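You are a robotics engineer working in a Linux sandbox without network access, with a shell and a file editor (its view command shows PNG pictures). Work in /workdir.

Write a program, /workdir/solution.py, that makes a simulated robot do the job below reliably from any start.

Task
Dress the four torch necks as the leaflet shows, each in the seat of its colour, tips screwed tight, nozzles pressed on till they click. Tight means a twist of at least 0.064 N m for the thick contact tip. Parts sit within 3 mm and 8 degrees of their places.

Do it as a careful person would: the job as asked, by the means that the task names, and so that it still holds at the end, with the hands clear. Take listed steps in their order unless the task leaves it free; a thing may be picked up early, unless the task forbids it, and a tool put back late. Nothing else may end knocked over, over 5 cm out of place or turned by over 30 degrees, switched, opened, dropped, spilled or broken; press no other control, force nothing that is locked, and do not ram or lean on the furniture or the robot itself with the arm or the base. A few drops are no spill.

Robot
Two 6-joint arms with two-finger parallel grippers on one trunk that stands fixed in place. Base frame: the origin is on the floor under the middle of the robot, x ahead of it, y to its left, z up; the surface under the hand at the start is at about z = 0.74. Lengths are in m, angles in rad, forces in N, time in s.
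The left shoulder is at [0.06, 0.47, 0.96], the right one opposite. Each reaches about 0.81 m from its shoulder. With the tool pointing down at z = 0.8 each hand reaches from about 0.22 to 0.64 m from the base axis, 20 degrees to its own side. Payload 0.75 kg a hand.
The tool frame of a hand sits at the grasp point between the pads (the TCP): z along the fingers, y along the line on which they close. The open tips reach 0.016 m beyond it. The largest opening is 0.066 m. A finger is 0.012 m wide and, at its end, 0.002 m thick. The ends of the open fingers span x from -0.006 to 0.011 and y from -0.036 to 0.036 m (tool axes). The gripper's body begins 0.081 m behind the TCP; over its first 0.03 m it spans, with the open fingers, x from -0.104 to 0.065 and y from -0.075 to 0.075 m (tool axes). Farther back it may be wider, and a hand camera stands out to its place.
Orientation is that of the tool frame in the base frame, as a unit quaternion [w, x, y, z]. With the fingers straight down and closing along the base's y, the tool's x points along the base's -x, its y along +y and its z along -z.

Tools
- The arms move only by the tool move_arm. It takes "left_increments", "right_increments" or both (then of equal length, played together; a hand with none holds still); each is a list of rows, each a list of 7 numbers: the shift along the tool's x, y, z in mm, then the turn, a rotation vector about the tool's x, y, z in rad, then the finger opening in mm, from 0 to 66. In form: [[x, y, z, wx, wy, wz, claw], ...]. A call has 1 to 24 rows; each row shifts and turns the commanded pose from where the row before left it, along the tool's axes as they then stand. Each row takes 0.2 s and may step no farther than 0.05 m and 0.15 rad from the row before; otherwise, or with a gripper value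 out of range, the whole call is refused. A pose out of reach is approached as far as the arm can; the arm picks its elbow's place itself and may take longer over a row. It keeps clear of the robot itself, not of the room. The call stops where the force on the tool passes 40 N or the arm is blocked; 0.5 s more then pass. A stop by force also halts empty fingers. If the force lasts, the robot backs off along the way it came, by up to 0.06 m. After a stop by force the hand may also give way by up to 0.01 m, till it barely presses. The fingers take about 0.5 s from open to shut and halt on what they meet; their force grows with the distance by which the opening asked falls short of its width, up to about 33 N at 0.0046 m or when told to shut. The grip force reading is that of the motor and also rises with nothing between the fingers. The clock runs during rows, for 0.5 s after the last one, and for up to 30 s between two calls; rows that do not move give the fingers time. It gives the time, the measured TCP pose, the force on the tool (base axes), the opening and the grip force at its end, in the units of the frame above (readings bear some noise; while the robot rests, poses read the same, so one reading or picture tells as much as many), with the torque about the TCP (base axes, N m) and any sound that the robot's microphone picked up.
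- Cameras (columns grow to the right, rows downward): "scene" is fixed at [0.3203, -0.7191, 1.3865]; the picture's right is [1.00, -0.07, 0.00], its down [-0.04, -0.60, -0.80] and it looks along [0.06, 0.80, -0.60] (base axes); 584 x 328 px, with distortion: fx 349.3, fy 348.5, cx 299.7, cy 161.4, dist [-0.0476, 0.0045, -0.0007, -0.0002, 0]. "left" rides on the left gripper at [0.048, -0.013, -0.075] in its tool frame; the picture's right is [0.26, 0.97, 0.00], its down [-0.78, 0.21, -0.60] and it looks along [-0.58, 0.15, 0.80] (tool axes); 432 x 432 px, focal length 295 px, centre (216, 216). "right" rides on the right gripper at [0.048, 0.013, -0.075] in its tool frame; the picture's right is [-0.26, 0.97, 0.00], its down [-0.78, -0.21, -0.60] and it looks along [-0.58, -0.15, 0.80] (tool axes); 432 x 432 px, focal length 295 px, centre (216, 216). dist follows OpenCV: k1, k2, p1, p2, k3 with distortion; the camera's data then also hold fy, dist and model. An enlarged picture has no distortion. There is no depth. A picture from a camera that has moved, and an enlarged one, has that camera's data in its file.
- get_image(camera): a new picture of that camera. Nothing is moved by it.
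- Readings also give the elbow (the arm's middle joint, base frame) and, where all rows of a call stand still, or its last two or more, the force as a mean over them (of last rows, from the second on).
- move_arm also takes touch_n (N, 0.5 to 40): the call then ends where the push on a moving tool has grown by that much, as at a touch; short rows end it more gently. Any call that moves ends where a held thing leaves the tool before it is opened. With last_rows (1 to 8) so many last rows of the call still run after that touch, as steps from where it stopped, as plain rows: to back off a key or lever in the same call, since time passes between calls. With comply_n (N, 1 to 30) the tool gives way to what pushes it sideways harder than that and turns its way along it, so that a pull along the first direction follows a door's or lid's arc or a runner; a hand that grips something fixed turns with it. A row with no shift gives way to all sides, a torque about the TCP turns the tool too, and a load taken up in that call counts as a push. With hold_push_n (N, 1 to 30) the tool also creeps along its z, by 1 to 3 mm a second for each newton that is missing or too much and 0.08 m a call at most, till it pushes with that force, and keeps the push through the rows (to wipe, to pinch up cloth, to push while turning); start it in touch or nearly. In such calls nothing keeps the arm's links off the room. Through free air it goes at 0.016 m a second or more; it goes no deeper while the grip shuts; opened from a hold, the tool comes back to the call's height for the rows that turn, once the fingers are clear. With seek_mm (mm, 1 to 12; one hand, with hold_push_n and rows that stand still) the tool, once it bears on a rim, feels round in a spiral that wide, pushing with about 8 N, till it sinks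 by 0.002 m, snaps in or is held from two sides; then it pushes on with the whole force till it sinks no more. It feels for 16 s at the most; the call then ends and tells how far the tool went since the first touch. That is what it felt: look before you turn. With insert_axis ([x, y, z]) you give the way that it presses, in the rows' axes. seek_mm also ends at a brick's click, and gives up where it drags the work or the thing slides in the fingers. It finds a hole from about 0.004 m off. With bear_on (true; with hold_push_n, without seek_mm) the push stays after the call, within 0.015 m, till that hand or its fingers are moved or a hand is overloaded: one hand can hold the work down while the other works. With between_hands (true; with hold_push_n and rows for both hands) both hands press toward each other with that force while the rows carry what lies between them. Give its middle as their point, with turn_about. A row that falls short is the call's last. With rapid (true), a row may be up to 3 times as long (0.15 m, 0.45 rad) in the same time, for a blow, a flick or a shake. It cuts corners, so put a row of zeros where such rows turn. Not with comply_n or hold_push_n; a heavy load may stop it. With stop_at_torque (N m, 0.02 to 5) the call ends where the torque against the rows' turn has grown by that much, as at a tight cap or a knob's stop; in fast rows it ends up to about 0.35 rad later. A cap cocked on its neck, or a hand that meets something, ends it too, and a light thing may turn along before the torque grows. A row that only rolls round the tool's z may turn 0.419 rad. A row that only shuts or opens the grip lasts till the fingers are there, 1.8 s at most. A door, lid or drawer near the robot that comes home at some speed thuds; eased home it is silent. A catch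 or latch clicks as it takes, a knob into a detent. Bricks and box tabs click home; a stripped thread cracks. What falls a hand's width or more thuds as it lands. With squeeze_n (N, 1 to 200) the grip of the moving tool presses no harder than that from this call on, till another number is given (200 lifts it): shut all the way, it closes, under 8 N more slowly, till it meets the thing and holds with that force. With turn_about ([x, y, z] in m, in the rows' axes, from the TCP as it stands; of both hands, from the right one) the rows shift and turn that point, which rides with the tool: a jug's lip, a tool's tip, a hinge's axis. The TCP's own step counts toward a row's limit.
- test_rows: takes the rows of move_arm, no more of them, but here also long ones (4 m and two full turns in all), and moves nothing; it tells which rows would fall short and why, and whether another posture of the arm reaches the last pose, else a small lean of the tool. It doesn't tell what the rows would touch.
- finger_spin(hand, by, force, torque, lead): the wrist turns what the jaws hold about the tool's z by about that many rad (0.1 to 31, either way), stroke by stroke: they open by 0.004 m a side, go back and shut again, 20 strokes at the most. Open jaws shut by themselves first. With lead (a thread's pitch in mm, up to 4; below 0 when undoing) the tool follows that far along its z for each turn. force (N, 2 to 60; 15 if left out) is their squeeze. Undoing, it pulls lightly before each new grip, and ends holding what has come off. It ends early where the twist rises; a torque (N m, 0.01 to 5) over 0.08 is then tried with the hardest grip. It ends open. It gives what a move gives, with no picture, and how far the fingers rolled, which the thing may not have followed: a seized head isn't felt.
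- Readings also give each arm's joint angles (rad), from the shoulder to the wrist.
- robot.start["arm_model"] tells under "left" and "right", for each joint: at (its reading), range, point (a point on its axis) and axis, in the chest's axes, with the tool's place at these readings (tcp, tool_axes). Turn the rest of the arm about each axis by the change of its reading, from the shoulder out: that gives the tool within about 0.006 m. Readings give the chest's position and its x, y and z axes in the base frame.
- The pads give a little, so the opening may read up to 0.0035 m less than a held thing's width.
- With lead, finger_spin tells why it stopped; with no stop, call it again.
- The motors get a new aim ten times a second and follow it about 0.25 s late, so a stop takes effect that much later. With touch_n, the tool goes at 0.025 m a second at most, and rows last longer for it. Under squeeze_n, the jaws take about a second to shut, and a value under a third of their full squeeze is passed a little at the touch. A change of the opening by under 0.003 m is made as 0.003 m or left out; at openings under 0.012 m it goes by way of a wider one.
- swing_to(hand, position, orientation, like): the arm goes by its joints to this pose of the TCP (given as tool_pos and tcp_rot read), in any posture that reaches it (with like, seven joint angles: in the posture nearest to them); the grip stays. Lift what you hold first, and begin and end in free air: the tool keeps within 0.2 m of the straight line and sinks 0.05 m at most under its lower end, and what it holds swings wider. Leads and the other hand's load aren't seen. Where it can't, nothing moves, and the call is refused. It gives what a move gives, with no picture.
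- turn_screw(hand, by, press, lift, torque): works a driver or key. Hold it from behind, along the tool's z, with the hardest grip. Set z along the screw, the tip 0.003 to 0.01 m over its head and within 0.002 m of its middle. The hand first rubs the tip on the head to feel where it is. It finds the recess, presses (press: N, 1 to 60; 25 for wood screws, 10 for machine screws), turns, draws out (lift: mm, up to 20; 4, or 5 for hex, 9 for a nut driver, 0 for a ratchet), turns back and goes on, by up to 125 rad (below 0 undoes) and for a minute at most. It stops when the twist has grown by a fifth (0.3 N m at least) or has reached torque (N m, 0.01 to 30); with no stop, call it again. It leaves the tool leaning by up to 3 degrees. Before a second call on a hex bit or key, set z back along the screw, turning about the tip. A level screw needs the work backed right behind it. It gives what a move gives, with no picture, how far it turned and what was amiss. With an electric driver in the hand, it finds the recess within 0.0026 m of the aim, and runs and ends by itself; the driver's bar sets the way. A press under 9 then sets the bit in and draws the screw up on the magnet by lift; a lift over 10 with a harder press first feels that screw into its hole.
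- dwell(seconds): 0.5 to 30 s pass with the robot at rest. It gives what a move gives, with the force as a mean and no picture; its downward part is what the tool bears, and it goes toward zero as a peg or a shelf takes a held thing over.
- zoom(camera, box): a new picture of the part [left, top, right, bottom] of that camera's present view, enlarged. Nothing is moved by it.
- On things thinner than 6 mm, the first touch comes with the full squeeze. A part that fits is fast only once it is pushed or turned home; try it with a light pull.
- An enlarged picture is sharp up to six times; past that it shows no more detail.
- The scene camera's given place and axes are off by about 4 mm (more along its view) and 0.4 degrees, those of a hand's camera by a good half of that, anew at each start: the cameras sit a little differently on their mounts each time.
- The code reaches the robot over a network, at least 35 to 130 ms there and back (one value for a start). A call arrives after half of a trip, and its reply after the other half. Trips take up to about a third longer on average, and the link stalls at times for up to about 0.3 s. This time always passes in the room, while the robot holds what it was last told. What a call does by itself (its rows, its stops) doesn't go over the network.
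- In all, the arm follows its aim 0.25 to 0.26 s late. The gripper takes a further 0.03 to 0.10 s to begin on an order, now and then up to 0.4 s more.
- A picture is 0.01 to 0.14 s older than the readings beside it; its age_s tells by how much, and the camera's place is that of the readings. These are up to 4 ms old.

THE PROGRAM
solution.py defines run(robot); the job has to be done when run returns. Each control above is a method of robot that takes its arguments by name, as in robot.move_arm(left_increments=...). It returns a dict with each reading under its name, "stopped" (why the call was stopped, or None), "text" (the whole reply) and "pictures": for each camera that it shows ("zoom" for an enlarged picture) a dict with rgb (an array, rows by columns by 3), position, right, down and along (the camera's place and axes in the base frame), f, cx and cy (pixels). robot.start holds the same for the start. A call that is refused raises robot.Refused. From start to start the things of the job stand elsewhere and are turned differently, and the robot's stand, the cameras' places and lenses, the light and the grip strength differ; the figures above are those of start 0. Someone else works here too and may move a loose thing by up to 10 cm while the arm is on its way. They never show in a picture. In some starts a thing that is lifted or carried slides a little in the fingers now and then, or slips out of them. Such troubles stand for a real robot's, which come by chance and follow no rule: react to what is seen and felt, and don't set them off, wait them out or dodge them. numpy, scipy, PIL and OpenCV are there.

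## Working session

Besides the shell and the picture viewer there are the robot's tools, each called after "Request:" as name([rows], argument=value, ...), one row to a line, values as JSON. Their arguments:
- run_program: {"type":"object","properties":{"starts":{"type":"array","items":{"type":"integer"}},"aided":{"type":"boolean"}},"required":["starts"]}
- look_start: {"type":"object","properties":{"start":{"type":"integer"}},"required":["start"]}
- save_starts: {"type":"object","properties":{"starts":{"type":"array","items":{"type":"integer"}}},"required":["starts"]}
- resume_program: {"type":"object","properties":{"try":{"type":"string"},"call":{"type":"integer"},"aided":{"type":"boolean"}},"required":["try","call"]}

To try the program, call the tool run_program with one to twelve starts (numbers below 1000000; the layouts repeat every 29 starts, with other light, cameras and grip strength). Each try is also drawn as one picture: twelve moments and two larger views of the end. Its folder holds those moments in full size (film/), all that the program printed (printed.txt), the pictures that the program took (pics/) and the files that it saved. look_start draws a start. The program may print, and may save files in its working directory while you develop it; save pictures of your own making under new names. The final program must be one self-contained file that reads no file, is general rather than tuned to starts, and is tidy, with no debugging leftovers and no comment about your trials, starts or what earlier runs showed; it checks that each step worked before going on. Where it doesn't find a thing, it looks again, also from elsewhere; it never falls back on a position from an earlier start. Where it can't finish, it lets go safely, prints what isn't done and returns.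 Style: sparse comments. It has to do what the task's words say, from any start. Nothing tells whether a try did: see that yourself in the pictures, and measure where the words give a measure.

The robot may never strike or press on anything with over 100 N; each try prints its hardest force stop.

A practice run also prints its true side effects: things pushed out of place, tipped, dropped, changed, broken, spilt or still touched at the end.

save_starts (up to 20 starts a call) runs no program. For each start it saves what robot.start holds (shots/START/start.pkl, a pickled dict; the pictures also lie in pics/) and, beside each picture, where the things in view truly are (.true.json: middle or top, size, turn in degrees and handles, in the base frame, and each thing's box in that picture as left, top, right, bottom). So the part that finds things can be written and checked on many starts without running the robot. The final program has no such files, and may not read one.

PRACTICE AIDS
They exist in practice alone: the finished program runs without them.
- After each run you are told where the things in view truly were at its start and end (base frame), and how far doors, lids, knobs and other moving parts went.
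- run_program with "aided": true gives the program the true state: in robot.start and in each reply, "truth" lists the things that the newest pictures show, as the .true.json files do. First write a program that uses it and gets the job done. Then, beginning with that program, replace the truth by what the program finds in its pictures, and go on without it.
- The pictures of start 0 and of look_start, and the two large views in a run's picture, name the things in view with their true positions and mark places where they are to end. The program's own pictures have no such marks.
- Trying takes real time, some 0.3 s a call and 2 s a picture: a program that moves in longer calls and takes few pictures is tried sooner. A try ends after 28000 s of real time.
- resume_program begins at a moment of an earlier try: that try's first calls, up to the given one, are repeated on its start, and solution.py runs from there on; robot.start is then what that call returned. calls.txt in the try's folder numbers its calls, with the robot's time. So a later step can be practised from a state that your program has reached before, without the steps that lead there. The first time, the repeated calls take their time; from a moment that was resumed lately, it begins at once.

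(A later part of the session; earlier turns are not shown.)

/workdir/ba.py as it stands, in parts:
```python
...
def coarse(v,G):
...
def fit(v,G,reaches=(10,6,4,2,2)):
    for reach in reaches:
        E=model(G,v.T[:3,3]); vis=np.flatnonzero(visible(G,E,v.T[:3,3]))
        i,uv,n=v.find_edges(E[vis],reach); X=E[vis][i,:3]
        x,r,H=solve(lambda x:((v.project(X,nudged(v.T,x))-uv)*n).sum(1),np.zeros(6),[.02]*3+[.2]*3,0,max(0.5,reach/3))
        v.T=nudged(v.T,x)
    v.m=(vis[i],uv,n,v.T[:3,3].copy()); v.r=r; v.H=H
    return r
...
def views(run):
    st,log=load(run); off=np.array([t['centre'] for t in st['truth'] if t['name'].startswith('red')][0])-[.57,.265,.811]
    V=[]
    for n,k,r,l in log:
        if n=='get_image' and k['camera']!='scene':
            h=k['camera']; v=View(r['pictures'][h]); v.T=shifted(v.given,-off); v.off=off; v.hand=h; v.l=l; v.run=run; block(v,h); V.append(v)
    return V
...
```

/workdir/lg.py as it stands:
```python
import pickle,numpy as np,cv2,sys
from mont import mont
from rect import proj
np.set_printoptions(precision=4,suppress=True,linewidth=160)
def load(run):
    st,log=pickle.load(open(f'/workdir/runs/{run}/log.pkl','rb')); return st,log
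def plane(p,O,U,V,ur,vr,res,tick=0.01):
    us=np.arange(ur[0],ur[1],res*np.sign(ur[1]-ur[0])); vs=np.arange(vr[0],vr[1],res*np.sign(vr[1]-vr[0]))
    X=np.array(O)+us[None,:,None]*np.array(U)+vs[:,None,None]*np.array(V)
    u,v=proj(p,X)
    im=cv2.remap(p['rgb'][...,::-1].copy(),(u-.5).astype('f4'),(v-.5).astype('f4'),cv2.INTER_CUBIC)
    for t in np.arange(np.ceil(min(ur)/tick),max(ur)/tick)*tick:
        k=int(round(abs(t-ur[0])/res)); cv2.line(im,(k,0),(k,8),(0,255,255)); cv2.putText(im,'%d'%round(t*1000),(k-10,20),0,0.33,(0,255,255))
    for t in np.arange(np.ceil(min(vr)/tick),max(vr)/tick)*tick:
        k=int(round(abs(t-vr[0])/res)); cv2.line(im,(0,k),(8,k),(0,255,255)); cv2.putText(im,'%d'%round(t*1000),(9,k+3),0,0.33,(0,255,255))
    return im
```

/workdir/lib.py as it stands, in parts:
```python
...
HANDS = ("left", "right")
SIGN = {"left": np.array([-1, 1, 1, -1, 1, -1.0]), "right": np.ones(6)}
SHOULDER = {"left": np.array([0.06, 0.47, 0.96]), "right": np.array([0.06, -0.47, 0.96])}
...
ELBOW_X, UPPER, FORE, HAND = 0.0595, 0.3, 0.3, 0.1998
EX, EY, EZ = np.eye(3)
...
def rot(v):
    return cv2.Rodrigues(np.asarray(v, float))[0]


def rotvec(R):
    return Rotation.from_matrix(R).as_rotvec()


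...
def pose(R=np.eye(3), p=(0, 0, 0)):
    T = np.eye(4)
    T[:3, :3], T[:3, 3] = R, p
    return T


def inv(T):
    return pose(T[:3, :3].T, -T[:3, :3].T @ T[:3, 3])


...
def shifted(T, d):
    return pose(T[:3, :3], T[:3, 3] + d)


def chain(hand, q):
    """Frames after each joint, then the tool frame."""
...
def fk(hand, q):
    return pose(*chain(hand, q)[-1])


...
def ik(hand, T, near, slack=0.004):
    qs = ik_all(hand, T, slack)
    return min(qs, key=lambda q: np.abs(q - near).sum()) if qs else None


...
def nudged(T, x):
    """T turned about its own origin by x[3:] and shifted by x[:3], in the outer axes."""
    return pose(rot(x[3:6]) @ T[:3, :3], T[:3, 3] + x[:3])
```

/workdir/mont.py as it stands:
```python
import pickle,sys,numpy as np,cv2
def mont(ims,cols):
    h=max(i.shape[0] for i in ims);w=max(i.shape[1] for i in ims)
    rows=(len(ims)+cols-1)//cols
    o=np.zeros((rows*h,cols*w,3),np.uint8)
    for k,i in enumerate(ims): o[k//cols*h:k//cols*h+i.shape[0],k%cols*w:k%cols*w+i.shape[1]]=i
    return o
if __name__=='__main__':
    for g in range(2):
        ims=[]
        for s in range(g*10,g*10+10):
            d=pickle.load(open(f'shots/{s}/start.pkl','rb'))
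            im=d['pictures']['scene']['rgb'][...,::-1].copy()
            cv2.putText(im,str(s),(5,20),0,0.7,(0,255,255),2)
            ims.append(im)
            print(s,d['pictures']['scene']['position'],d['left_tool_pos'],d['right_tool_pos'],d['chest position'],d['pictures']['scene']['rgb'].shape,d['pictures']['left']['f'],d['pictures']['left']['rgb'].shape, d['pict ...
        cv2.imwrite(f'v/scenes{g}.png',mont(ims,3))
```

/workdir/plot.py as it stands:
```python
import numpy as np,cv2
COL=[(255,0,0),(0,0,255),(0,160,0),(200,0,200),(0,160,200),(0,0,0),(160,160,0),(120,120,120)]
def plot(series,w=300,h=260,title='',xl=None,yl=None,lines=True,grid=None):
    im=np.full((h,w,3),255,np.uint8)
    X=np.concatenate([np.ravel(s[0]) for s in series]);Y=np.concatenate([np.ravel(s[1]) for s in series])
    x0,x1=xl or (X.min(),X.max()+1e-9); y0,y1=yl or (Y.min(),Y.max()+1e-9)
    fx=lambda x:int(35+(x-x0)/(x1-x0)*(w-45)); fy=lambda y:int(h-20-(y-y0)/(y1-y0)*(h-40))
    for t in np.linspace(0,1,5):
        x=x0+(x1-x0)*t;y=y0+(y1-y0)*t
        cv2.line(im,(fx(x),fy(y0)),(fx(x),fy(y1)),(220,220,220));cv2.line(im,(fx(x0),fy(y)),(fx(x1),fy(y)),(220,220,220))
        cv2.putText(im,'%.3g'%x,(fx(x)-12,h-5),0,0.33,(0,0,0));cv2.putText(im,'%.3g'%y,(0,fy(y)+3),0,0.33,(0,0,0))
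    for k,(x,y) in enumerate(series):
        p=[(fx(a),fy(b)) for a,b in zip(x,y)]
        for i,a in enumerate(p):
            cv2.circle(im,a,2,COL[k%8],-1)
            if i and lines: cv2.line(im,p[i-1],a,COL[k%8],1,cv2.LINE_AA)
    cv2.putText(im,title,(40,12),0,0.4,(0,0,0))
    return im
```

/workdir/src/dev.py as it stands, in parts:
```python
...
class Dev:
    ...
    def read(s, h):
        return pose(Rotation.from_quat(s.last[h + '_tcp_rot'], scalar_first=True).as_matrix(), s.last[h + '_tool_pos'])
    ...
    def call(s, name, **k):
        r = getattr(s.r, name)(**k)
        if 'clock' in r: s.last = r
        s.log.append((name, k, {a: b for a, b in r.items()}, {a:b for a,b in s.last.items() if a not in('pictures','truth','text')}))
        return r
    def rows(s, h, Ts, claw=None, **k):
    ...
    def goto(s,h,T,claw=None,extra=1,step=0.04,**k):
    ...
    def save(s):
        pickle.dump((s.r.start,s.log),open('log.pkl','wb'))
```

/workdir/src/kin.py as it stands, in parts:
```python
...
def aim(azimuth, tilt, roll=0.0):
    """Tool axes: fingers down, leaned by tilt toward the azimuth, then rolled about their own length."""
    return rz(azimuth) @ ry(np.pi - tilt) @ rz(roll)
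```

View /workdir/v/a.png

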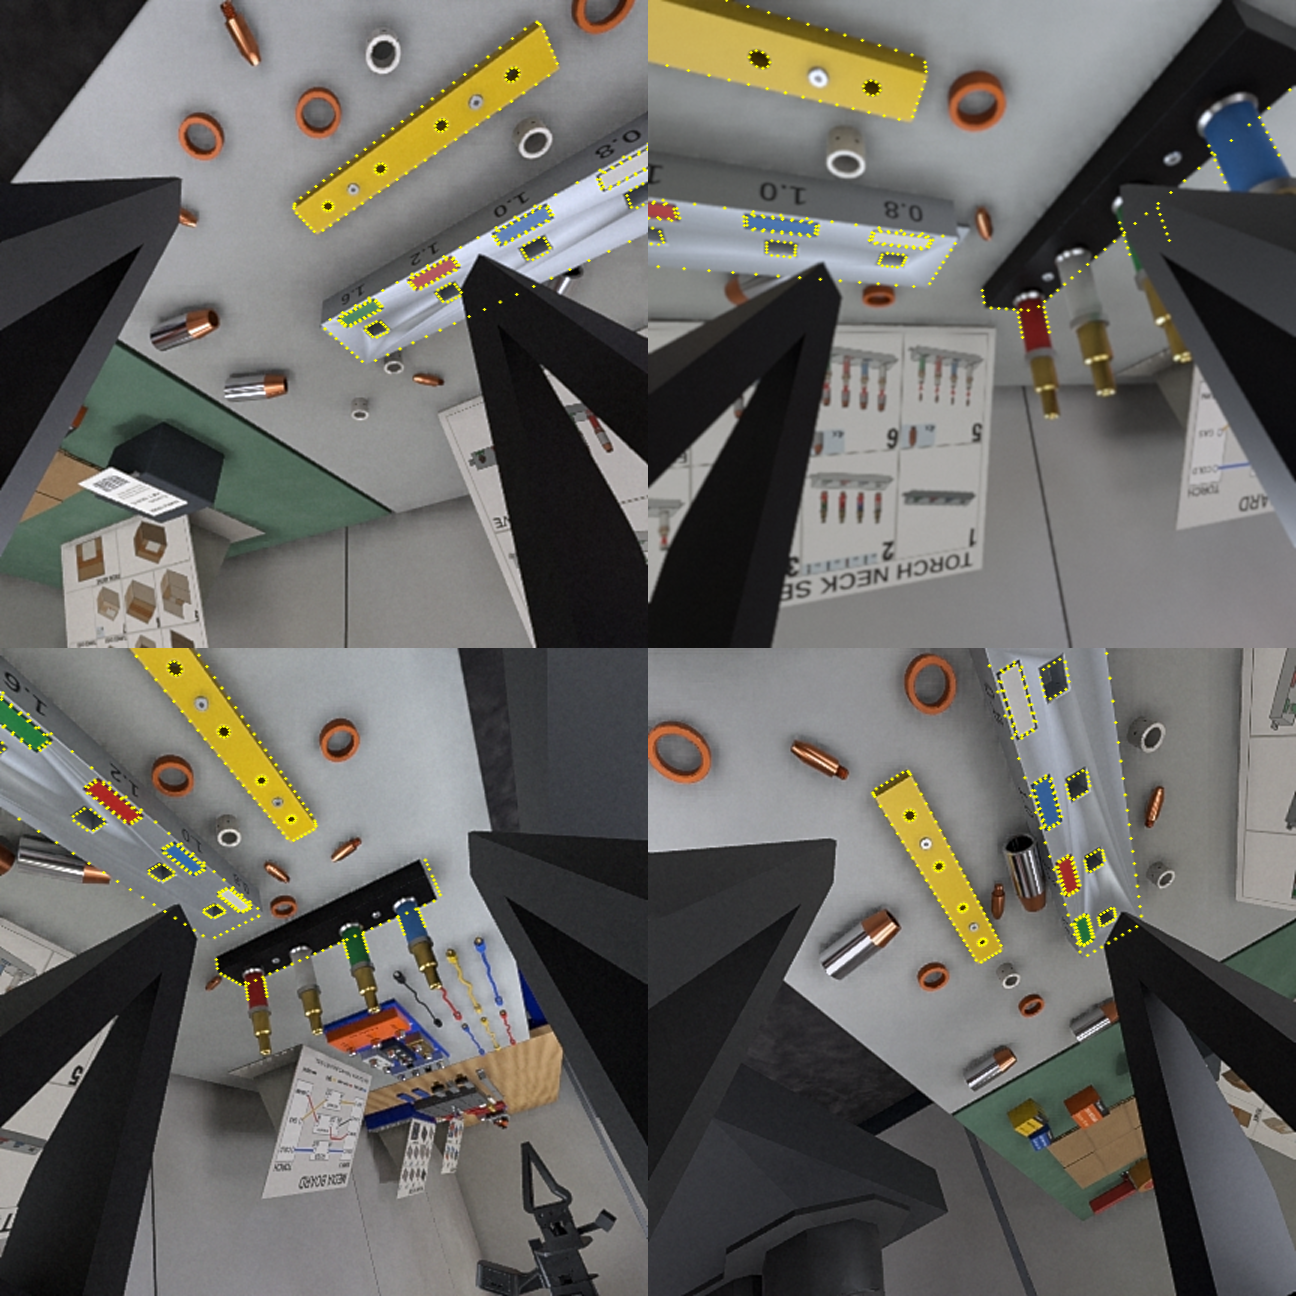

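```bash
cd /workdir; cat > cal.py <<'E'
from lg import *
from lib import *
from ba import *
if len(sys.argv)>1:
    G=dict(zt=0.7723,xs=0.525,ys=0.020,pitch=0.072,seat=0.0084,xl=0.4997,lx=0.0076,ly=0.0201,bord=0.0014,rx0=0.49,rx1=0.56,ry0=-0.125,ry1=0.165,
     bx=0.410,by=0.02,bz=0.7517,bhx=0.0139,bhy=0.0949,hp=0.048,hr=0.004,hx0=0.322,hx1=0.606,hy=0.0275,hz=0.764)
    V=views('007_start0')+views('007_start2')+views('007_start9')
    for v in V: coarse(v,G); fit(v,G,(10,6,4,2,2,1.5))
    pickle.dump((G,[(v.run,v.hand,v.T,v.given,v.off,v.l,v.r,v.H) for v in V]),open('ba.pkl','wb'))
G,D=pickle.load(open('ba.pkl','rb'))
for run in ('007_start0','007_start2','007_start9'):
  for h in HANDS:
    out=[]
    for r,hh,T,given,off,l,res,H in D:
        if r!=run or hh!=h: continue
        Tr=pose(Rotation.from_quat(l[h+'_tcp_rot'],scalar_first=True).as_matrix(),l[h+'_tool_pos'])
        M=inv(Tr)@given; Tt=shifted(T,off)@inv(M)
        q=ik(h,Tr,np.delete(l[h+'_joint angles'],2)*SIGN[h],0)
        qt=ik(h,Tt,q,-0.01) if np.linalg.norm(Tt[:3,3]-Tt[:3,2]*HAND-SHOULDER[h])<0.605 else None
        sd=np.sqrt(np.diag(np.linalg.inv(H+1e-6*np.eye(6))))
        Dl=inv(Tr)@Tt
        out.append(np.r_[q,(Tt[:3,3]-Tr[:3,3])*1000,np.degrees(rotvec(Tt[:3,:3]@Tr[:3,:3].T)),np.degrees(qt-q) if qt is not None else np.full(6,np.nan),sd[:3].max()*1000])
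    out=np.array(out)
    print(run,h,'mean',np.nanmedian(out[:,6:],0).round(2),'\n     sd',np.nanstd(out[:,6:],0).round(2))
    if run=='007_start0' and h=='left':
        for o in out[::3]: print(' '.join('%6.2f'%x for x in o))
E
python3 cal.py 1
```

```text
007_start0 left mean [-2.21 -3.32  1.52 -1.71 -0.57 -4.6  -0.02 -0.96  1.33 -1.45 -1.91  5.19  0.59] 
     sd [1.69 2.07 1.61 1.31 1.36 0.88 0.18 0.58 1.15 0.53 0.66 0.64 0.21]
 -0.83   0.75   0.63   0.23   1.45  -2.68  -4.09   2.29   1.60   0.24  -0.42  -5.19   0.28  -3.39   5.95  -1.17  -3.82   4.80   0.89
 -0.84   0.89   0.57  -0.16   1.42  -1.92  -0.48   1.01   2.77  -1.63  -1.38  -4.85   0.51  -2.38   4.36  -1.63  -3.11   6.07   0.62
 -1.11   0.38   1.31   0.26   1.24  -0.84  -3.06  -2.24   1.27  -0.21  -0.24  -4.93  -0.02  -0.93   1.27  -0.96  -1.83   4.84   0.59
 -0.82   0.96   0.59  -0.07   1.75  -0.47  -1.70  -3.28   0.65  -2.83   0.17  -4.98   0.11  -1.88   3.42  -1.30  -3.08   5.40   0.53
 -1.06   0.70   0.91  -0.04   1.69  -0.35  -3.82  -4.13   0.17  -2.65   0.80  -5.00  -0.10  -1.13   1.87  -1.27  -2.40   5.14   1.08
 -1.04   0.47   1.16   0.04   1.38  -0.18  -3.92  -4.11   1.50  -1.55  -0.37  -5.06  -0.16  -0.96   1.40  -1.17  -2.11   4.97   0.77
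 -0.96   0.36   1.35   0.03   1.41  -0.09  -3.71  -4.67   1.23  -1.79   0.13  -4.91  -0.15  -0.75   0.93  -1.30  -1.69   4.92   0.78
 -0.68   0.65   0.94   0.02   1.62   0.18  -1.86  -3.36   0.35  -2.36  -0.05  -5.12   0.17  -1.29   2.13  -1.52  -2.39   5.32   0.71
 -0.74   0.46   1.46  -0.01   1.18   0.32  -2.11  -4.73   1.54  -1.82  -0.43  -4.57  -0.04  -0.70   0.93  -1.43  -1.67   5.06   0.44
 -0.87   0.43   1.54  -0.23   0.95   0.44  -1.55  -4.47   3.55  -2.03  -1.67  -4.16  -0.06  -0.72   0.91  -1.65  -1.84   5.42   0.49
 -0.78   0.56   1.21  -0.01   1.35   0.72  -3.50  -4.59   1.26  -2.09  -0.23  -4.85  -0.05  -1.02   1.55  -1.56  -2.04   5.16   0.51
 -0.84   0.15   2.10  -0.64   0.41   0.98   0.48  -2.47   4.65  -0.66  -3.21  -2.80  -0.30  -0.65   0.57  -1.94  -1.58   5.46   0.58
 -0.59   0.45   1.36  -0.11   1.23   1.50  -3.89  -3.17   1.93  -1.92  -1.09  -4.62   0.05  -1.29   1.95  -1.71  -2.02   5.40   0.47
 -0.53   0.50   1.27  -0.03   1.04   2.30  -3.44  -0.34   1.23  -0.57  -1.33  -4.57   0.33  -1.39   2.39  -1.82  -2.20   5.72   0.59
007_start0 right mean [ 0.24  0.08 -1.24 -0.49 -0.26 -1.71  0.31  0.23 -0.13 -0.99  0.04  2.35  0.54] 
     sd [1.53 1.02 0.85 0.53 0.6  0.39 0.21 0.47 0.85 0.47 0.61 0.55 0.26]
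007_start2 left mean [-0.75 -6.17 -1.73  1.34 -3.72 -2.76 -1.87  0.18  0.18  3.82 -1.81 -0.07  0.63] 
     sd [2.96 3.39 2.73 0.58 0.37 0.63 0.31 0.42 0.64 0.47 0.79 0.5  0.21]
007_start2 right mean [ 0.63 -0.7   0.32 -3.6  -2.56  3.74  1.22  0.81 -1.23 -4.14  1.85 -1.68  0.54] 
     sd [2.55 2.06 2.37 0.34 0.65 0.76 0.16 0.55 1.06 0.29 0.71 0.36 0.27]
007_start9 left mean [-8.76 -5.67 -1.19  1.66 -4.98 -3.79 -2.16 -0.23  0.64  4.55 -1.51  1.53  0.67] 
     sd [2.66 2.28 3.8  0.45 0.38 0.46 0.16 0.45 0.77 0.6  0.64 0.7  0.24]
007_start9 right mean [-1.14  2.54 -0.37 -0.98 -1.97  2.21  1.17 -0.59  0.98 -2.09 -1.61 -0.47  0.57] 
     sd [1.36 1.51 1.29 0.62 0.19 0.35 0.15 0.29 0.44 0.41 0.29 0.43 0.3 ]
```

```bash
cd /workdir; cat > cal2.py <<'E'
from lg import *
from lib import *
G,D=pickle.load(open('ba.pkl','rb'))
def data(run,h):
    out=[]
    for r,hh,T,given,off,l,res,H in D:
        if r!=run or hh!=h: continue
        if np.mean(np.abs(res)<0.7)<0.6: continue
        Tr=pose(Rotation.from_quat(l[h+'_tcp_rot'],scalar_first=True).as_matrix(),l[h+'_tool_pos'])
        q=ik(h,Tr,np.delete(l[h+'_joint angles'],2)*SIGN[h],0)
        out.append((q,Tr,inv(Tr)@given,shifted(T,off),H,l))
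    M=out[0][2]; M=nudged(M,np.mean([np.r_[o[2][:3,3]-M[:3,3],rotvec(o[2][:3,:3]@M[:3,:3].T)] for o in out],0))
    return out,M
def grav(h,q):
    c=chain(h,q); ax=[c[0][0][:,2],c[1][0][:,1],c[2][0][:,1],c[3][0][:,2],c[4][0][:,1],c[5][0][:,2]]
    ms=[(1,0.8,c[1][1]+c[1][0]@[0.02,0,0.2]),(2,0.75,c[2][1]+c[2][0]@[0,0,0.17]),(5,0.75,c[5][1]+c[5][0]@[-0.008,0,0.09])]
    return np.array([sum(m*9.81*np.cross(p-c[j][1],-EZ)@ax[j] for k,m,p in ms if k>=j) for j in range(6)])
BL={'dq':6,'tool':6,'base':6,'sag':6,'gain':6,'sin':12,'back':6,'gsign':6}
SG={'dq':[.05]*6,'tool':[.005]*3+[.05]*3,'base':[.005]*3+[.02]*3,'sag':[.003,.003,.003,.02,.02,.02],'gain':[.01]*6,'sin':[.01]*12,'back':[.005]*6,'gsign':[.005]*6}
def run(runn,h,use,show=False):
    O,M=data(runn,h); qs=np.array([o[0] for o in O]); tau=np.array([grav(h,q) for q in qs]); dirs=np.sign(np.diff(qs,axis=0,prepend=qs[:1]))
    def un(x):
        P={k:np.zeros(n) for k,n in BL.items()};i=0
        for k in use: P[k]=x[i:i+BL[k]];i+=BL[k]
        return P
    def errs(x):
        P=un(x);out=[]
        for o,q,t,dr in zip(O,qs,tau,dirs):
            T=fk(h,q+P['dq']+P['sag']*t+P['gain']*q+P['sin'][:6]*np.sin(q)+P['sin'][6:]*np.cos(q)+P['back']*dr+P['gsign']*np.tanh(t/0.05))
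            B=pose(rot(P['base'][3:]),SHOULDER[h]+P['base'][:3])@pose(p=-SHOULDER[h])
            T=B@T@nudged(np.eye(4),P['tool'])@M
            out.append(np.r_[T[:3,3]-o[3][:3,3],rotvec(T[:3,:3]@o[3][:3,:3].T)])
        return np.array(out)
    Ls=[np.linalg.cholesky(np.linalg.inv(np.linalg.inv(o[4]+1e-6*np.eye(6))+np.diag([.0003**2]*3+[.001**2]*3))).T for o in O]
    sg=np.concatenate([SG[k] for k in use])
    f=lambda x:np.r_[np.concatenate([L@e for L,e in zip(Ls,errs(x))]),x/sg]
    x=np.zeros(len(sg))
    for i in range(3):
        r=f(x);J=np.column_stack([(f(x+1e-6*e)-r)/1e-6 for e in np.eye(len(x))]);x=x-np.linalg.lstsq(J,r,rcond=None)[0]
    e=errs(x)
    if show: print({k:(v*1000).round(1).tolist() for k,v in un(x).items() if k in use})
    return '%.2fmm %.2fdeg chi %.1f'%(np.sqrt((e[:,:3]**2).sum(1).mean())*1000,np.degrees(np.sqrt((e[:,3:]**2).sum(1).mean())),np.mean(f(x)**2))
if __name__=='__main__':
  for use in (['dq'],['tool'],['dq','tool'],['dq','tool','base'],['dq','tool','base','sag'],['dq','tool','base','sag','gain'],['dq','tool','base','sag','sin'],['dq','tool','base','sag','back'],['dq','tool','base','sag','gsign']):
    print(use,'\n   ',[run(r,h,use) for r in ('007_start0','007_start2','007_start9') for h in HANDS])
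E
time python3 cal2.py
```

```text
['dq'] 
    ['2.85mm 0.45deg chi 8.7', '2.41mm 0.45deg chi 3.6', '3.20mm 0.59deg chi 4.9', '2.49mm 0.39deg chi 6.2', '3.78mm 0.65deg chi 7.0', '1.92mm 0.39deg chi 4.9']
['tool'] 
    ['2.74mm 1.58deg chi 75.3', '2.29mm 0.79deg chi 14.9', '10.03mm 3.05deg chi 215.3', '5.21mm 3.07deg chi 229.4', '13.60mm 2.49deg chi 182.9', '5.53mm 2.06deg chi 77.6']
['dq', 'tool'] 
    ['2.18mm 0.30deg chi 3.4', '1.91mm 0.36deg chi 1.5', '2.90mm 0.52deg chi 4.0', '2.21mm 0.30deg chi 3.2', '2.95mm 0.53deg chi 3.7', '1.62mm 0.29deg chi 2.7']
['dq', 'tool', 'base'] 
    ['0.90mm 0.18deg chi 0.5', '1.82mm 0.34deg chi 1.2', '1.05mm 0.20deg chi 0.6', '1.25mm 0.24deg chi 0.7', '0.94mm 0.16deg chi 0.5', '1.23mm 0.23deg chi 0.9']
['dq', 'tool', 'base', 'sag'] 
    ['0.91mm 0.17deg chi 0.5', '1.81mm 0.34deg chi 1.1', '1.06mm 0.20deg chi 0.5', '1.25mm 0.23deg chi 0.7', '0.94mm 0.15deg chi 0.4', '1.23mm 0.23deg chi 0.8']
['dq', 'tool', 'base', 'sag', 'gain'] 
    ['0.90mm 0.17deg chi 0.5', '1.81mm 0.34deg chi 1.0', '1.05mm 0.20deg chi 0.5', '1.24mm 0.23deg chi 0.6', '0.90mm 0.15deg chi 0.4', '1.21mm 0.23deg chi 0.8']
['dq', 'tool', 'base', 'sag', 'sin'] 
    ['0.89mm 0.17deg chi 0.4', '1.82mm 0.34deg chi 1.0', '1.05mm 0.19deg chi 0.5', '1.24mm 0.23deg chi 0.6', '0.88mm 0.15deg chi 0.4', '1.20mm 0.23deg chi 0.7']
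['dq', 'tool', 'base', 'sag', 'back'] 
    ['0.89mm 0.17deg chi 0.5', '1.83mm 0.34deg chi 1.0', '1.06mm 0.20deg chi 0.5', '1.24mm 0.23deg chi 0.6', '0.93mm 0.15deg chi 0.4', '1.20mm 0.23deg chi 0.8']
['dq', 'tool', 'base', 'sag', 'gsign'] 
    ['0.90mm 0.17deg chi 0.5', '1.81mm 0.34deg chi 1.1', '1.06mm 0.20deg chi 0.5', '1.24mm 0.23deg chi 0.7', '0.93mm 0.15deg chi 0.4', '1.23mm 0.22deg chi 0.8']
real	0m15.892s
user	0m17.859s
sys	0m0.060s
```

```bash
cd /workdir; python3 - <<'E'
import cal2
from cal2 import *
for r in ('007_start0','007_start2','007_start9'):
    for h in HANDS: print(r,h,run(r,h,['dq','tool','base','sag'],True))
print()
for name,sg in (('base trans only',[.01]*3+[1e-6]*3),('base rot only',[1e-6]*3+[.03]*3)):
    SG['base']=sg
    print(name,[run(r,h,['dq','tool','base']) for r in ('007_start0','007_start2','007_start9') for h in HANDS])
SG['base']=[.02]*3+[1e-6]*3; SG['tool']=[.002]*3+[.004]*3
for r in ('007_start0','007_start2','007_start9'):
    for h in HANDS: print(r,h,run(r,h,['dq','tool','base','sag'],True))
E
```

```text
{'dq': [6.0, -5.0, -2.5, -25.2, -14.7, 48.6], 'tool': [-2.2, -0.6, 0.6, -1.5, -3.3, 48.6], 'base': [-4.9, 1.8, -2.0, -0.6, 1.7, 1.0], 'sag': [0.0, -0.0, -0.6, -3.1, 0.3, -13.1]}
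007_start0 left 0.91mm 0.17deg chi 0.5
{'dq': [4.4, -6.0, 5.5, -14.0, 11.3, 19.7], 'tool': [-1.1, -0.0, 1.4, 1.8, -3.2, 19.7], 'base': [1.5, 0.1, -3.0, 0.1, -2.7, 0.7], 'sag': [-0.0, 0.3, -1.7, 5.1, 3.3, 28.9]}
007_start0 right 1.81mm 0.34deg chi 1.1
{'dq': [-11.9, 0.8, -4.0, 59.0, -18.2, 9.7], 'tool': [0.8, 1.0, 0.1, 0.5, -2.8, 9.7], 'base': [-6.9, -4.7, -2.7, 5.6, -3.4, -1.9], 'sag': [-0.0, 0.1, -1.4, -4.6, -1.1, -16.9]}
007_start2 left 1.06mm 0.20deg chi 0.5
{'dq': [16.9, -4.9, 1.7, -63.5, 25.1, -16.7], 'tool': [-0.1, 0.1, -2.8, 3.8, -0.5, -16.7], 'base': [3.4, 3.4, -2.2, -8.0, -1.2, 2.7], 'sag': [0.0, 0.1, -1.1, -1.6, -2.3, 18.1]}
007_start2 right 1.25mm 0.23deg chi 0.7
{'dq': [-18.3, 4.1, -2.3, 59.8, -15.1, 23.2], 'tool': [1.1, -1.3, -1.8, -2.5, 1.0, 23.2], 'base': [-5.8, -2.0, -1.7, 6.6, -7.1, -2.9], 'sag': [-0.0, 0.1, -1.5, -3.3, -2.0, -16.1]}
007_start9 left 0.94mm 0.15deg chi 0.4
{'dq': [9.5, -12.1, 4.9, -33.3, -13.8, -9.6], 'tool': [0.6, -1.0, 0.1, 2.3, 2.8, -9.6], 'base': [-3.9, 1.0, -2.8, -3.1, 6.1, 1.5], 'sag': [-0.0, 0.2, -1.8, -4.3, -3.9, -7.5]}
007_start9 right 1.23mm 0.23deg chi 0.8

base trans only ['0.89mm 0.17deg chi 0.6', '1.85mm 0.35deg chi 1.2', '1.38mm 0.26deg chi 1.0', '1.49mm 0.27deg chi 1.2', '1.35mm 0.21deg chi 1.0', '1.21mm 0.24deg chi 1.0']
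base rot only ['2.36mm 0.34deg chi 3.0', '1.88mm 0.36deg chi 1.4', '2.13mm 0.33deg chi 2.7', '2.05mm 0.29deg chi 2.6', '1.58mm 0.27deg chi 1.5', '1.71mm 0.28deg chi 2.3']
{'dq': [6.3, -4.1, -2.7, -26.0, -14.7, 95.9], 'tool': [-2.3, -0.5, 0.7, -1.1, -3.3, 0.6], 'base': [-4.7, 2.1, -2.1, -0.0, 0.0, 0.0], 'sag': [0.0, -0.0, -0.7, -3.3, 0.9, -12.4]}
007_start0 left 0.88mm 0.17deg chi 0.5
{'dq': [4.4, -8.2, 4.9, -14.9, 11.6, 38.4], 'tool': [-1.0, -0.1, 1.2, 2.4, -3.0, 0.2], 'base': [1.2, 0.5, -3.2, -0.0, -0.0, 0.0], 'sag': [-0.0, 0.3, -1.6, 3.2, 3.1, 27.4]}
007_start0 right 1.85mm 0.35deg chi 1.1
{'dq': [-11.6, 3.2, -4.0, 61.9, -18.0, 21.3], 'tool': [0.9, 1.0, -0.2, -1.1, -2.2, 0.1], 'base': [-7.7, -5.5, -2.9, 0.0, -0.0, -0.0], 'sag': [-0.0, 0.2, -1.4, -2.8, -2.7, -16.1]}
007_start2 left 1.37mm 0.26deg chi 0.9
{'dq': [18.0, 0.6, -0.2, -66.3, 24.7, -34.6], 'tool': [-0.1, 0.1, -3.1, 5.0, 0.9, -0.2], 'base': [2.7, 4.0, -2.3, -0.0, -0.0, 0.0], 'sag': [-0.0, 0.2, -0.5, 1.0, -2.0, 28.4]}
007_start2 right 1.48mm 0.27deg chi 1.1
{'dq': [-16.8, 5.0, -7.0, 64.5, -16.1, 51.5], 'tool': [1.2, -1.6, -2.4, -3.9, 1.4, 0.3], 'base': [-8.1, -3.9, -2.2, 0.0, -0.0, -0.0], 'sag': [0.0, 0.2, -0.2, -1.5, 2.2, -10.2]}
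007_start9 left 1.34mm 0.20deg chi 0.9
{'dq': [11.3, -5.1, 5.4, -32.9, -14.4, -18.8], 'tool': [0.6, -1.0, 0.6, 1.6, 3.1, -0.1], 'base': [-4.0, 0.7, -2.4, 0.0, 0.0, 0.0], 'sag': [-0.0, 0.2, -1.9, 1.9, -3.1, -1.9]}
007_start9 right 1.22mm 0.24deg chi 0.9
```

```bash
cd /workdir; cat > e5.py <<'E'
def run(robot):
    d=Dev(robot); t0=time.time()
    out=[]
    for h in HANDS:
        s=1 if h=='left' else -1
        d.goto(h,pose(aim(0,1.0,0),[0.5,0.55*s,1.12]))
        for c in (66,55,44,33,22,12,6,0):
            d.rows(h,[d.cmd[h]]*4,claw=c); d.call('get_image',camera=h); d.call('zoom',camera=h,box=[108,90,324,306])
        d.rows(h,[d.cmd[h]]*2,claw=66)
    h='left'; T=pose(aim(-0.7,0.7),[0.52,0.05,0.95])
    d.goto(h,shifted(T,EZ*0.03),extra=3); d.goto(h,T,extra=3,step=0.005)
    q0=ik(h,T,d.q(h)); c=q0.copy()
    for j in range(6):
        rec=[]
        for k in range(26):
            c[j]+=np.radians(0.05)*(1 if j!=2 else -1)
            d.rows(h,[fk(h,c)])
            rec.append((c-q0,ik(h,d.read(h),c,0)-q0,d.q(h)-q0,d.read(h)[:3,3]))
        out.append(rec)
    pickle.dump(out,open('id.pkl','wb')); d.save()
    print('real',time.time()-t0)
E
cat src/kin.py src/dev.py e5.py > solution.py
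```

```text
(no output)
```

Request:
run_program(starts=[0,2])

```text
start 0: the program ran to its end; ended at 160 s after 210 calls; force stops 0; side effects: none; picture: runs/008_start0/film.png
truly, at the start (base frame, m): white torch neck middle [0.5, 0.265, 0.811], turned -70.0 degrees; insulator ring middle [0.629, 0.141, 0.745], turned 88.0 degrees; gas diffuser middle [0.594, -0.113, 0.749], turned -132.0 degrees; blue torch neck middle [0.36, 0.265, 0.811], turned -125.0 degrees; insulator ring middle [0.316, -0.09, 0.745], turned -31.0 degrees; gas diffuser middle [0.351, 0.038, 0.749], turned -39.0 degrees; red torch neck middle [0.57, 0.265, 0.811], turned -30.0 degrees; insulator ring middle [0.355, -0.016, 0.745], turned -119.0 degrees; gas diffuser middle [0.455, 0.087, 0.749], turned -87.0 degrees; green torch neck middle [0.43, 0.265, 0.811], turned -90.0 degrees; insulator ring middle [0.408, 0.147, 0.745], turned -70.0 degrees; gas diffuser middle [0.643, -0.193, 0.749], turned 53.0 degrees; thick contact tip middle [0.647, -0.102, 0.746], turned -142.0 degrees; wide gas nozzle middle [0.537, -0.258, 0.754], turned -117.0 degrees; thick contact tip middle [0.291, -0.023, 0.746], turned -13.0 degrees; wide gas nozzle middle [0.338, -0.29, 0.754], turned 27.0 degrees
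truly, at the end (base frame, m): white torch neck middle [0.5, 0.265, 0.811], turned -70.0 degrees; insulator ring middle [0.629, 0.141, 0.745], turned 88.0 degrees; blue torch neck middle [0.36, 0.265, 0.811], turned -125.0 degrees; red torch neck middle [0.57, 0.265, 0.811], turned -30.0 degrees; green torch neck middle [0.43, 0.265, 0.811], turned -90.0 degrees; insulator ring middle [0.408, 0.147, 0.745], turned -70.0 degrees; wide gas nozzle middle [0.338, -0.29, 0.754], turned 27.0 degrees; wide gas nozzle middle [0.427, -0.247, 0.754], turned -103.0 degrees; wide gas nozzle middle [0.599, 0.046, 0.754], turned 139.0 degrees; leaflet middle [0.796, 0.088, 0.873], turned -87.0 degrees; shipping label middle [0.55, -0.485, 0.815], turned -90.0 degrees; label feeder middle [0.576, -0.485, 0.777], turned -90.0 degrees; yellow roll box middle [0.335, -0.44, 0.755], turned -82.0 degrees
real 102.34139657020569

start 2: the program ran to its end; ended at 171 s after 210 calls; force stops 0; side effects: none; picture: runs/008_start2/film.png
truly, at the start (base frame, m): white torch neck middle [0.45, 0.265, 0.811], turned -70.0 degrees; insulator ring middle [0.294, 0.054, 0.745], turned 19.0 degrees; gas diffuser middle [0.309, -0.252, 0.749], turned -55.0 degrees; blue torch neck middle [0.31, 0.265, 0.811], turned -125.0 degrees; insulator ring middle [0.415, 0.007, 0.745], turned -100.0 degrees; gas diffuser middle [0.325, -0.311, 0.749], turned 38.0 degrees; red torch neck middle [0.52, 0.265, 0.811], turned -30.0 degrees; insulator ring middle [0.432, 0.202, 0.745], turned -157.0 degrees; gas diffuser middle [0.412, 0.071, 0.749], turned 173.0 degrees; green torch neck middle [0.38, 0.265, 0.811], turned -90.0 degrees; insulator ring middle [0.265, -0.097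, 0.745], turned -54.0 degrees; gas diffuser middle [0.266, -0.047, 0.749], turned -13.0 degrees; thick contact tip middle [0.595, 0.282, 0.746], turned -159.0 degrees; wide gas nozzle middle [0.571, -0.047, 0.754], turned -93.0 degrees; thick contact tip middle [0.569, -0.208, 0.746], turned -33.0 degrees; wide gas nozzle middle [0.274, -0.183, 0.754], turned -88.0 degrees
truly, at the end (base frame, m): white torch neck middle [0.45, 0.265, 0.811], turned -70.0 degrees; insulator ring middle [0.294, 0.054, 0.745], turned 19.0 degrees; gas diffuser middle [0.309, -0.252, 0.749], turned -55.0 degrees; blue torch neck middle [0.31, 0.265, 0.811], turned -125.0 degrees; insulator ring middle [0.415, 0.007, 0.745], turned -100.0 degrees; gas diffuser middle [0.325, -0.311, 0.749], turned 38.0 degrees; red torch neck middle [0.52, 0.265, 0.811], turned -30.0 degrees; insulator ring middle [0.432, 0.202, 0.745], turned -157.0 degrees; gas diffuser middle [0.412, 0.071, 0.749], turned 173.0 degrees; green torch neck middle [0.38, 0.265, 0.811], turned -90.0 degrees; insulator ring middle [0.265, -0.097, 0.745], turned -54.0 degrees; gas diffuser middle [0.266, -0.047, 0.749], turned -13.0 degrees; thick contact tip middle [0.595, 0.282, 0.746], turned -159.0 degrees; wide gas nozzle middle [0.571, -0.047, 0.754], turned -93.0 degrees; thick contact tip middle [0.569, -0.208, 0.746], turned -33.0 degrees; wide gas nozzle middle [0.274, -0.183, 0.754], turned -88.0 degrees
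real 110.10059237480164
```

```bash
cd /workdir; cat runs/008*/printed.txt; python3 - <<'E'
import pickle,glob,numpy as np,cv2
from plot import plot
from mont import mont
ims=[]
A=[pickle.load(open(f,'rb')) for f in sorted(glob.glob('runs/008*/id.pkl'))]
for a in A:
    for j in range(6):
        rec=a[j]; k=np.arange(len(rec))*0.05
        q=np.degrees([r[1] for r in rec]); q-=q[0]
        ims.append(plot([(k,q[:,i]) for i in range(6)],title=f'j{j} blue,red,green,magenta,ochre,black',yl=(-1.2,1.2)))
    for j in range(6):
        rec=a[j]; k=np.arange(len(rec))*0.05
        q=np.array([r[3] for r in rec])*1000; q-=q[0]
        ims.append(plot([(k,q[:,i]) for i in range(3)],title=f'j{j} xyz mm'))
    print(np.round([r[2][0]/0.001534 for r in a[0]],2))
cv2.imwrite('v/a.png',mont(ims,6))
E
```

```text
real 102.34139657020569
real 110.10059237480164
[-1.06 -1.06 -1.06 -1.06 -1.06  0.25  0.25  0.25  0.25  0.9   2.2   2.2
  2.2   2.2   2.2   3.51  3.51  4.16  5.46  5.46  5.46  6.77  6.77  8.07
  8.07  8.72]
[ 0.9   0.9   0.9   0.9   0.9   0.9   0.9   0.9   0.9   2.2   4.16  4.16
  4.16  4.16  4.16  5.46  5.46  5.46  6.77  8.07  8.72  8.72  8.72  8.72
  8.72 10.03]
```

View /workdir/v/a.png

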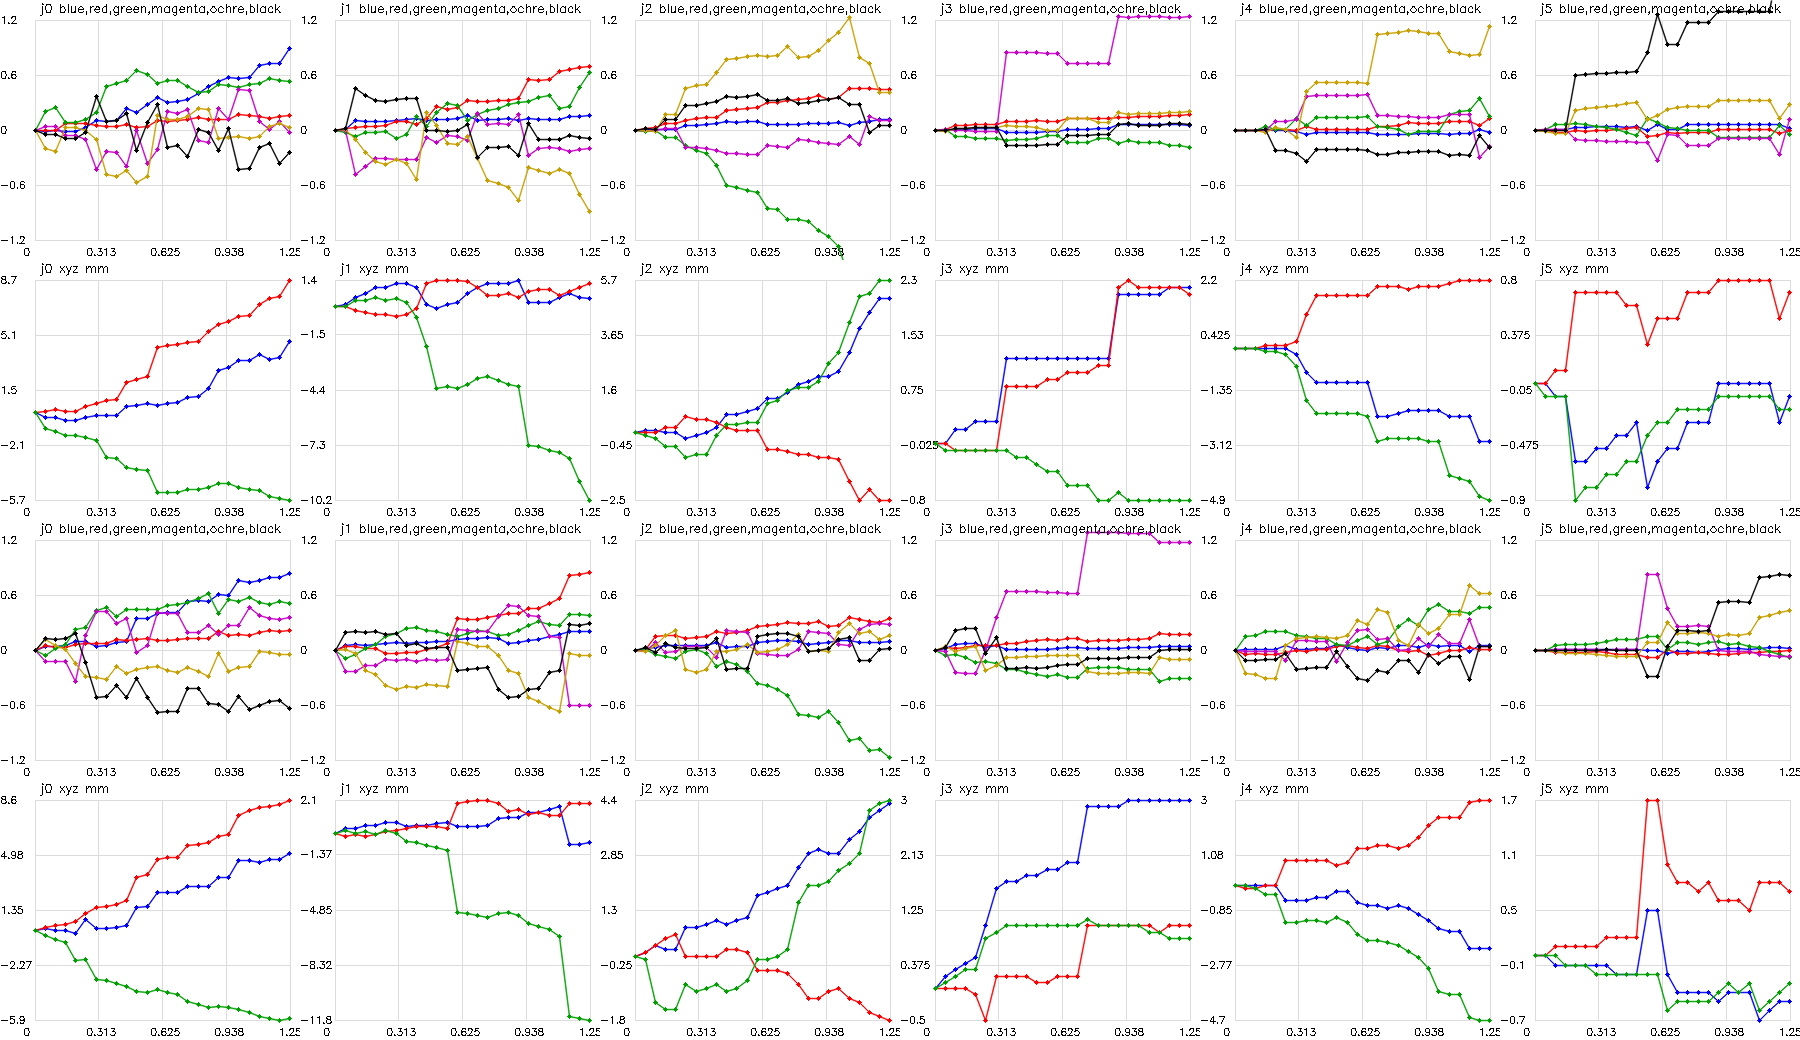

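```bash
cd /workdir; python3 - <<'E'
from lg import *
st,log=load('008_start0')
ims=[]
for n,k,r,l in log:
    if n=='get_image' and k['camera']=='left':
        im=(255*(r['pictures']['left']['rgb'][...,::-1]/255)**0.5).astype(np.uint8); cv2.putText(im,str(l['left_opening']),(5,20),0,0.6,(0,255,255)); ims.append(im)
cv2.imwrite('v/a.png',mont(ims,4))
E
```

```text
(no output)
```

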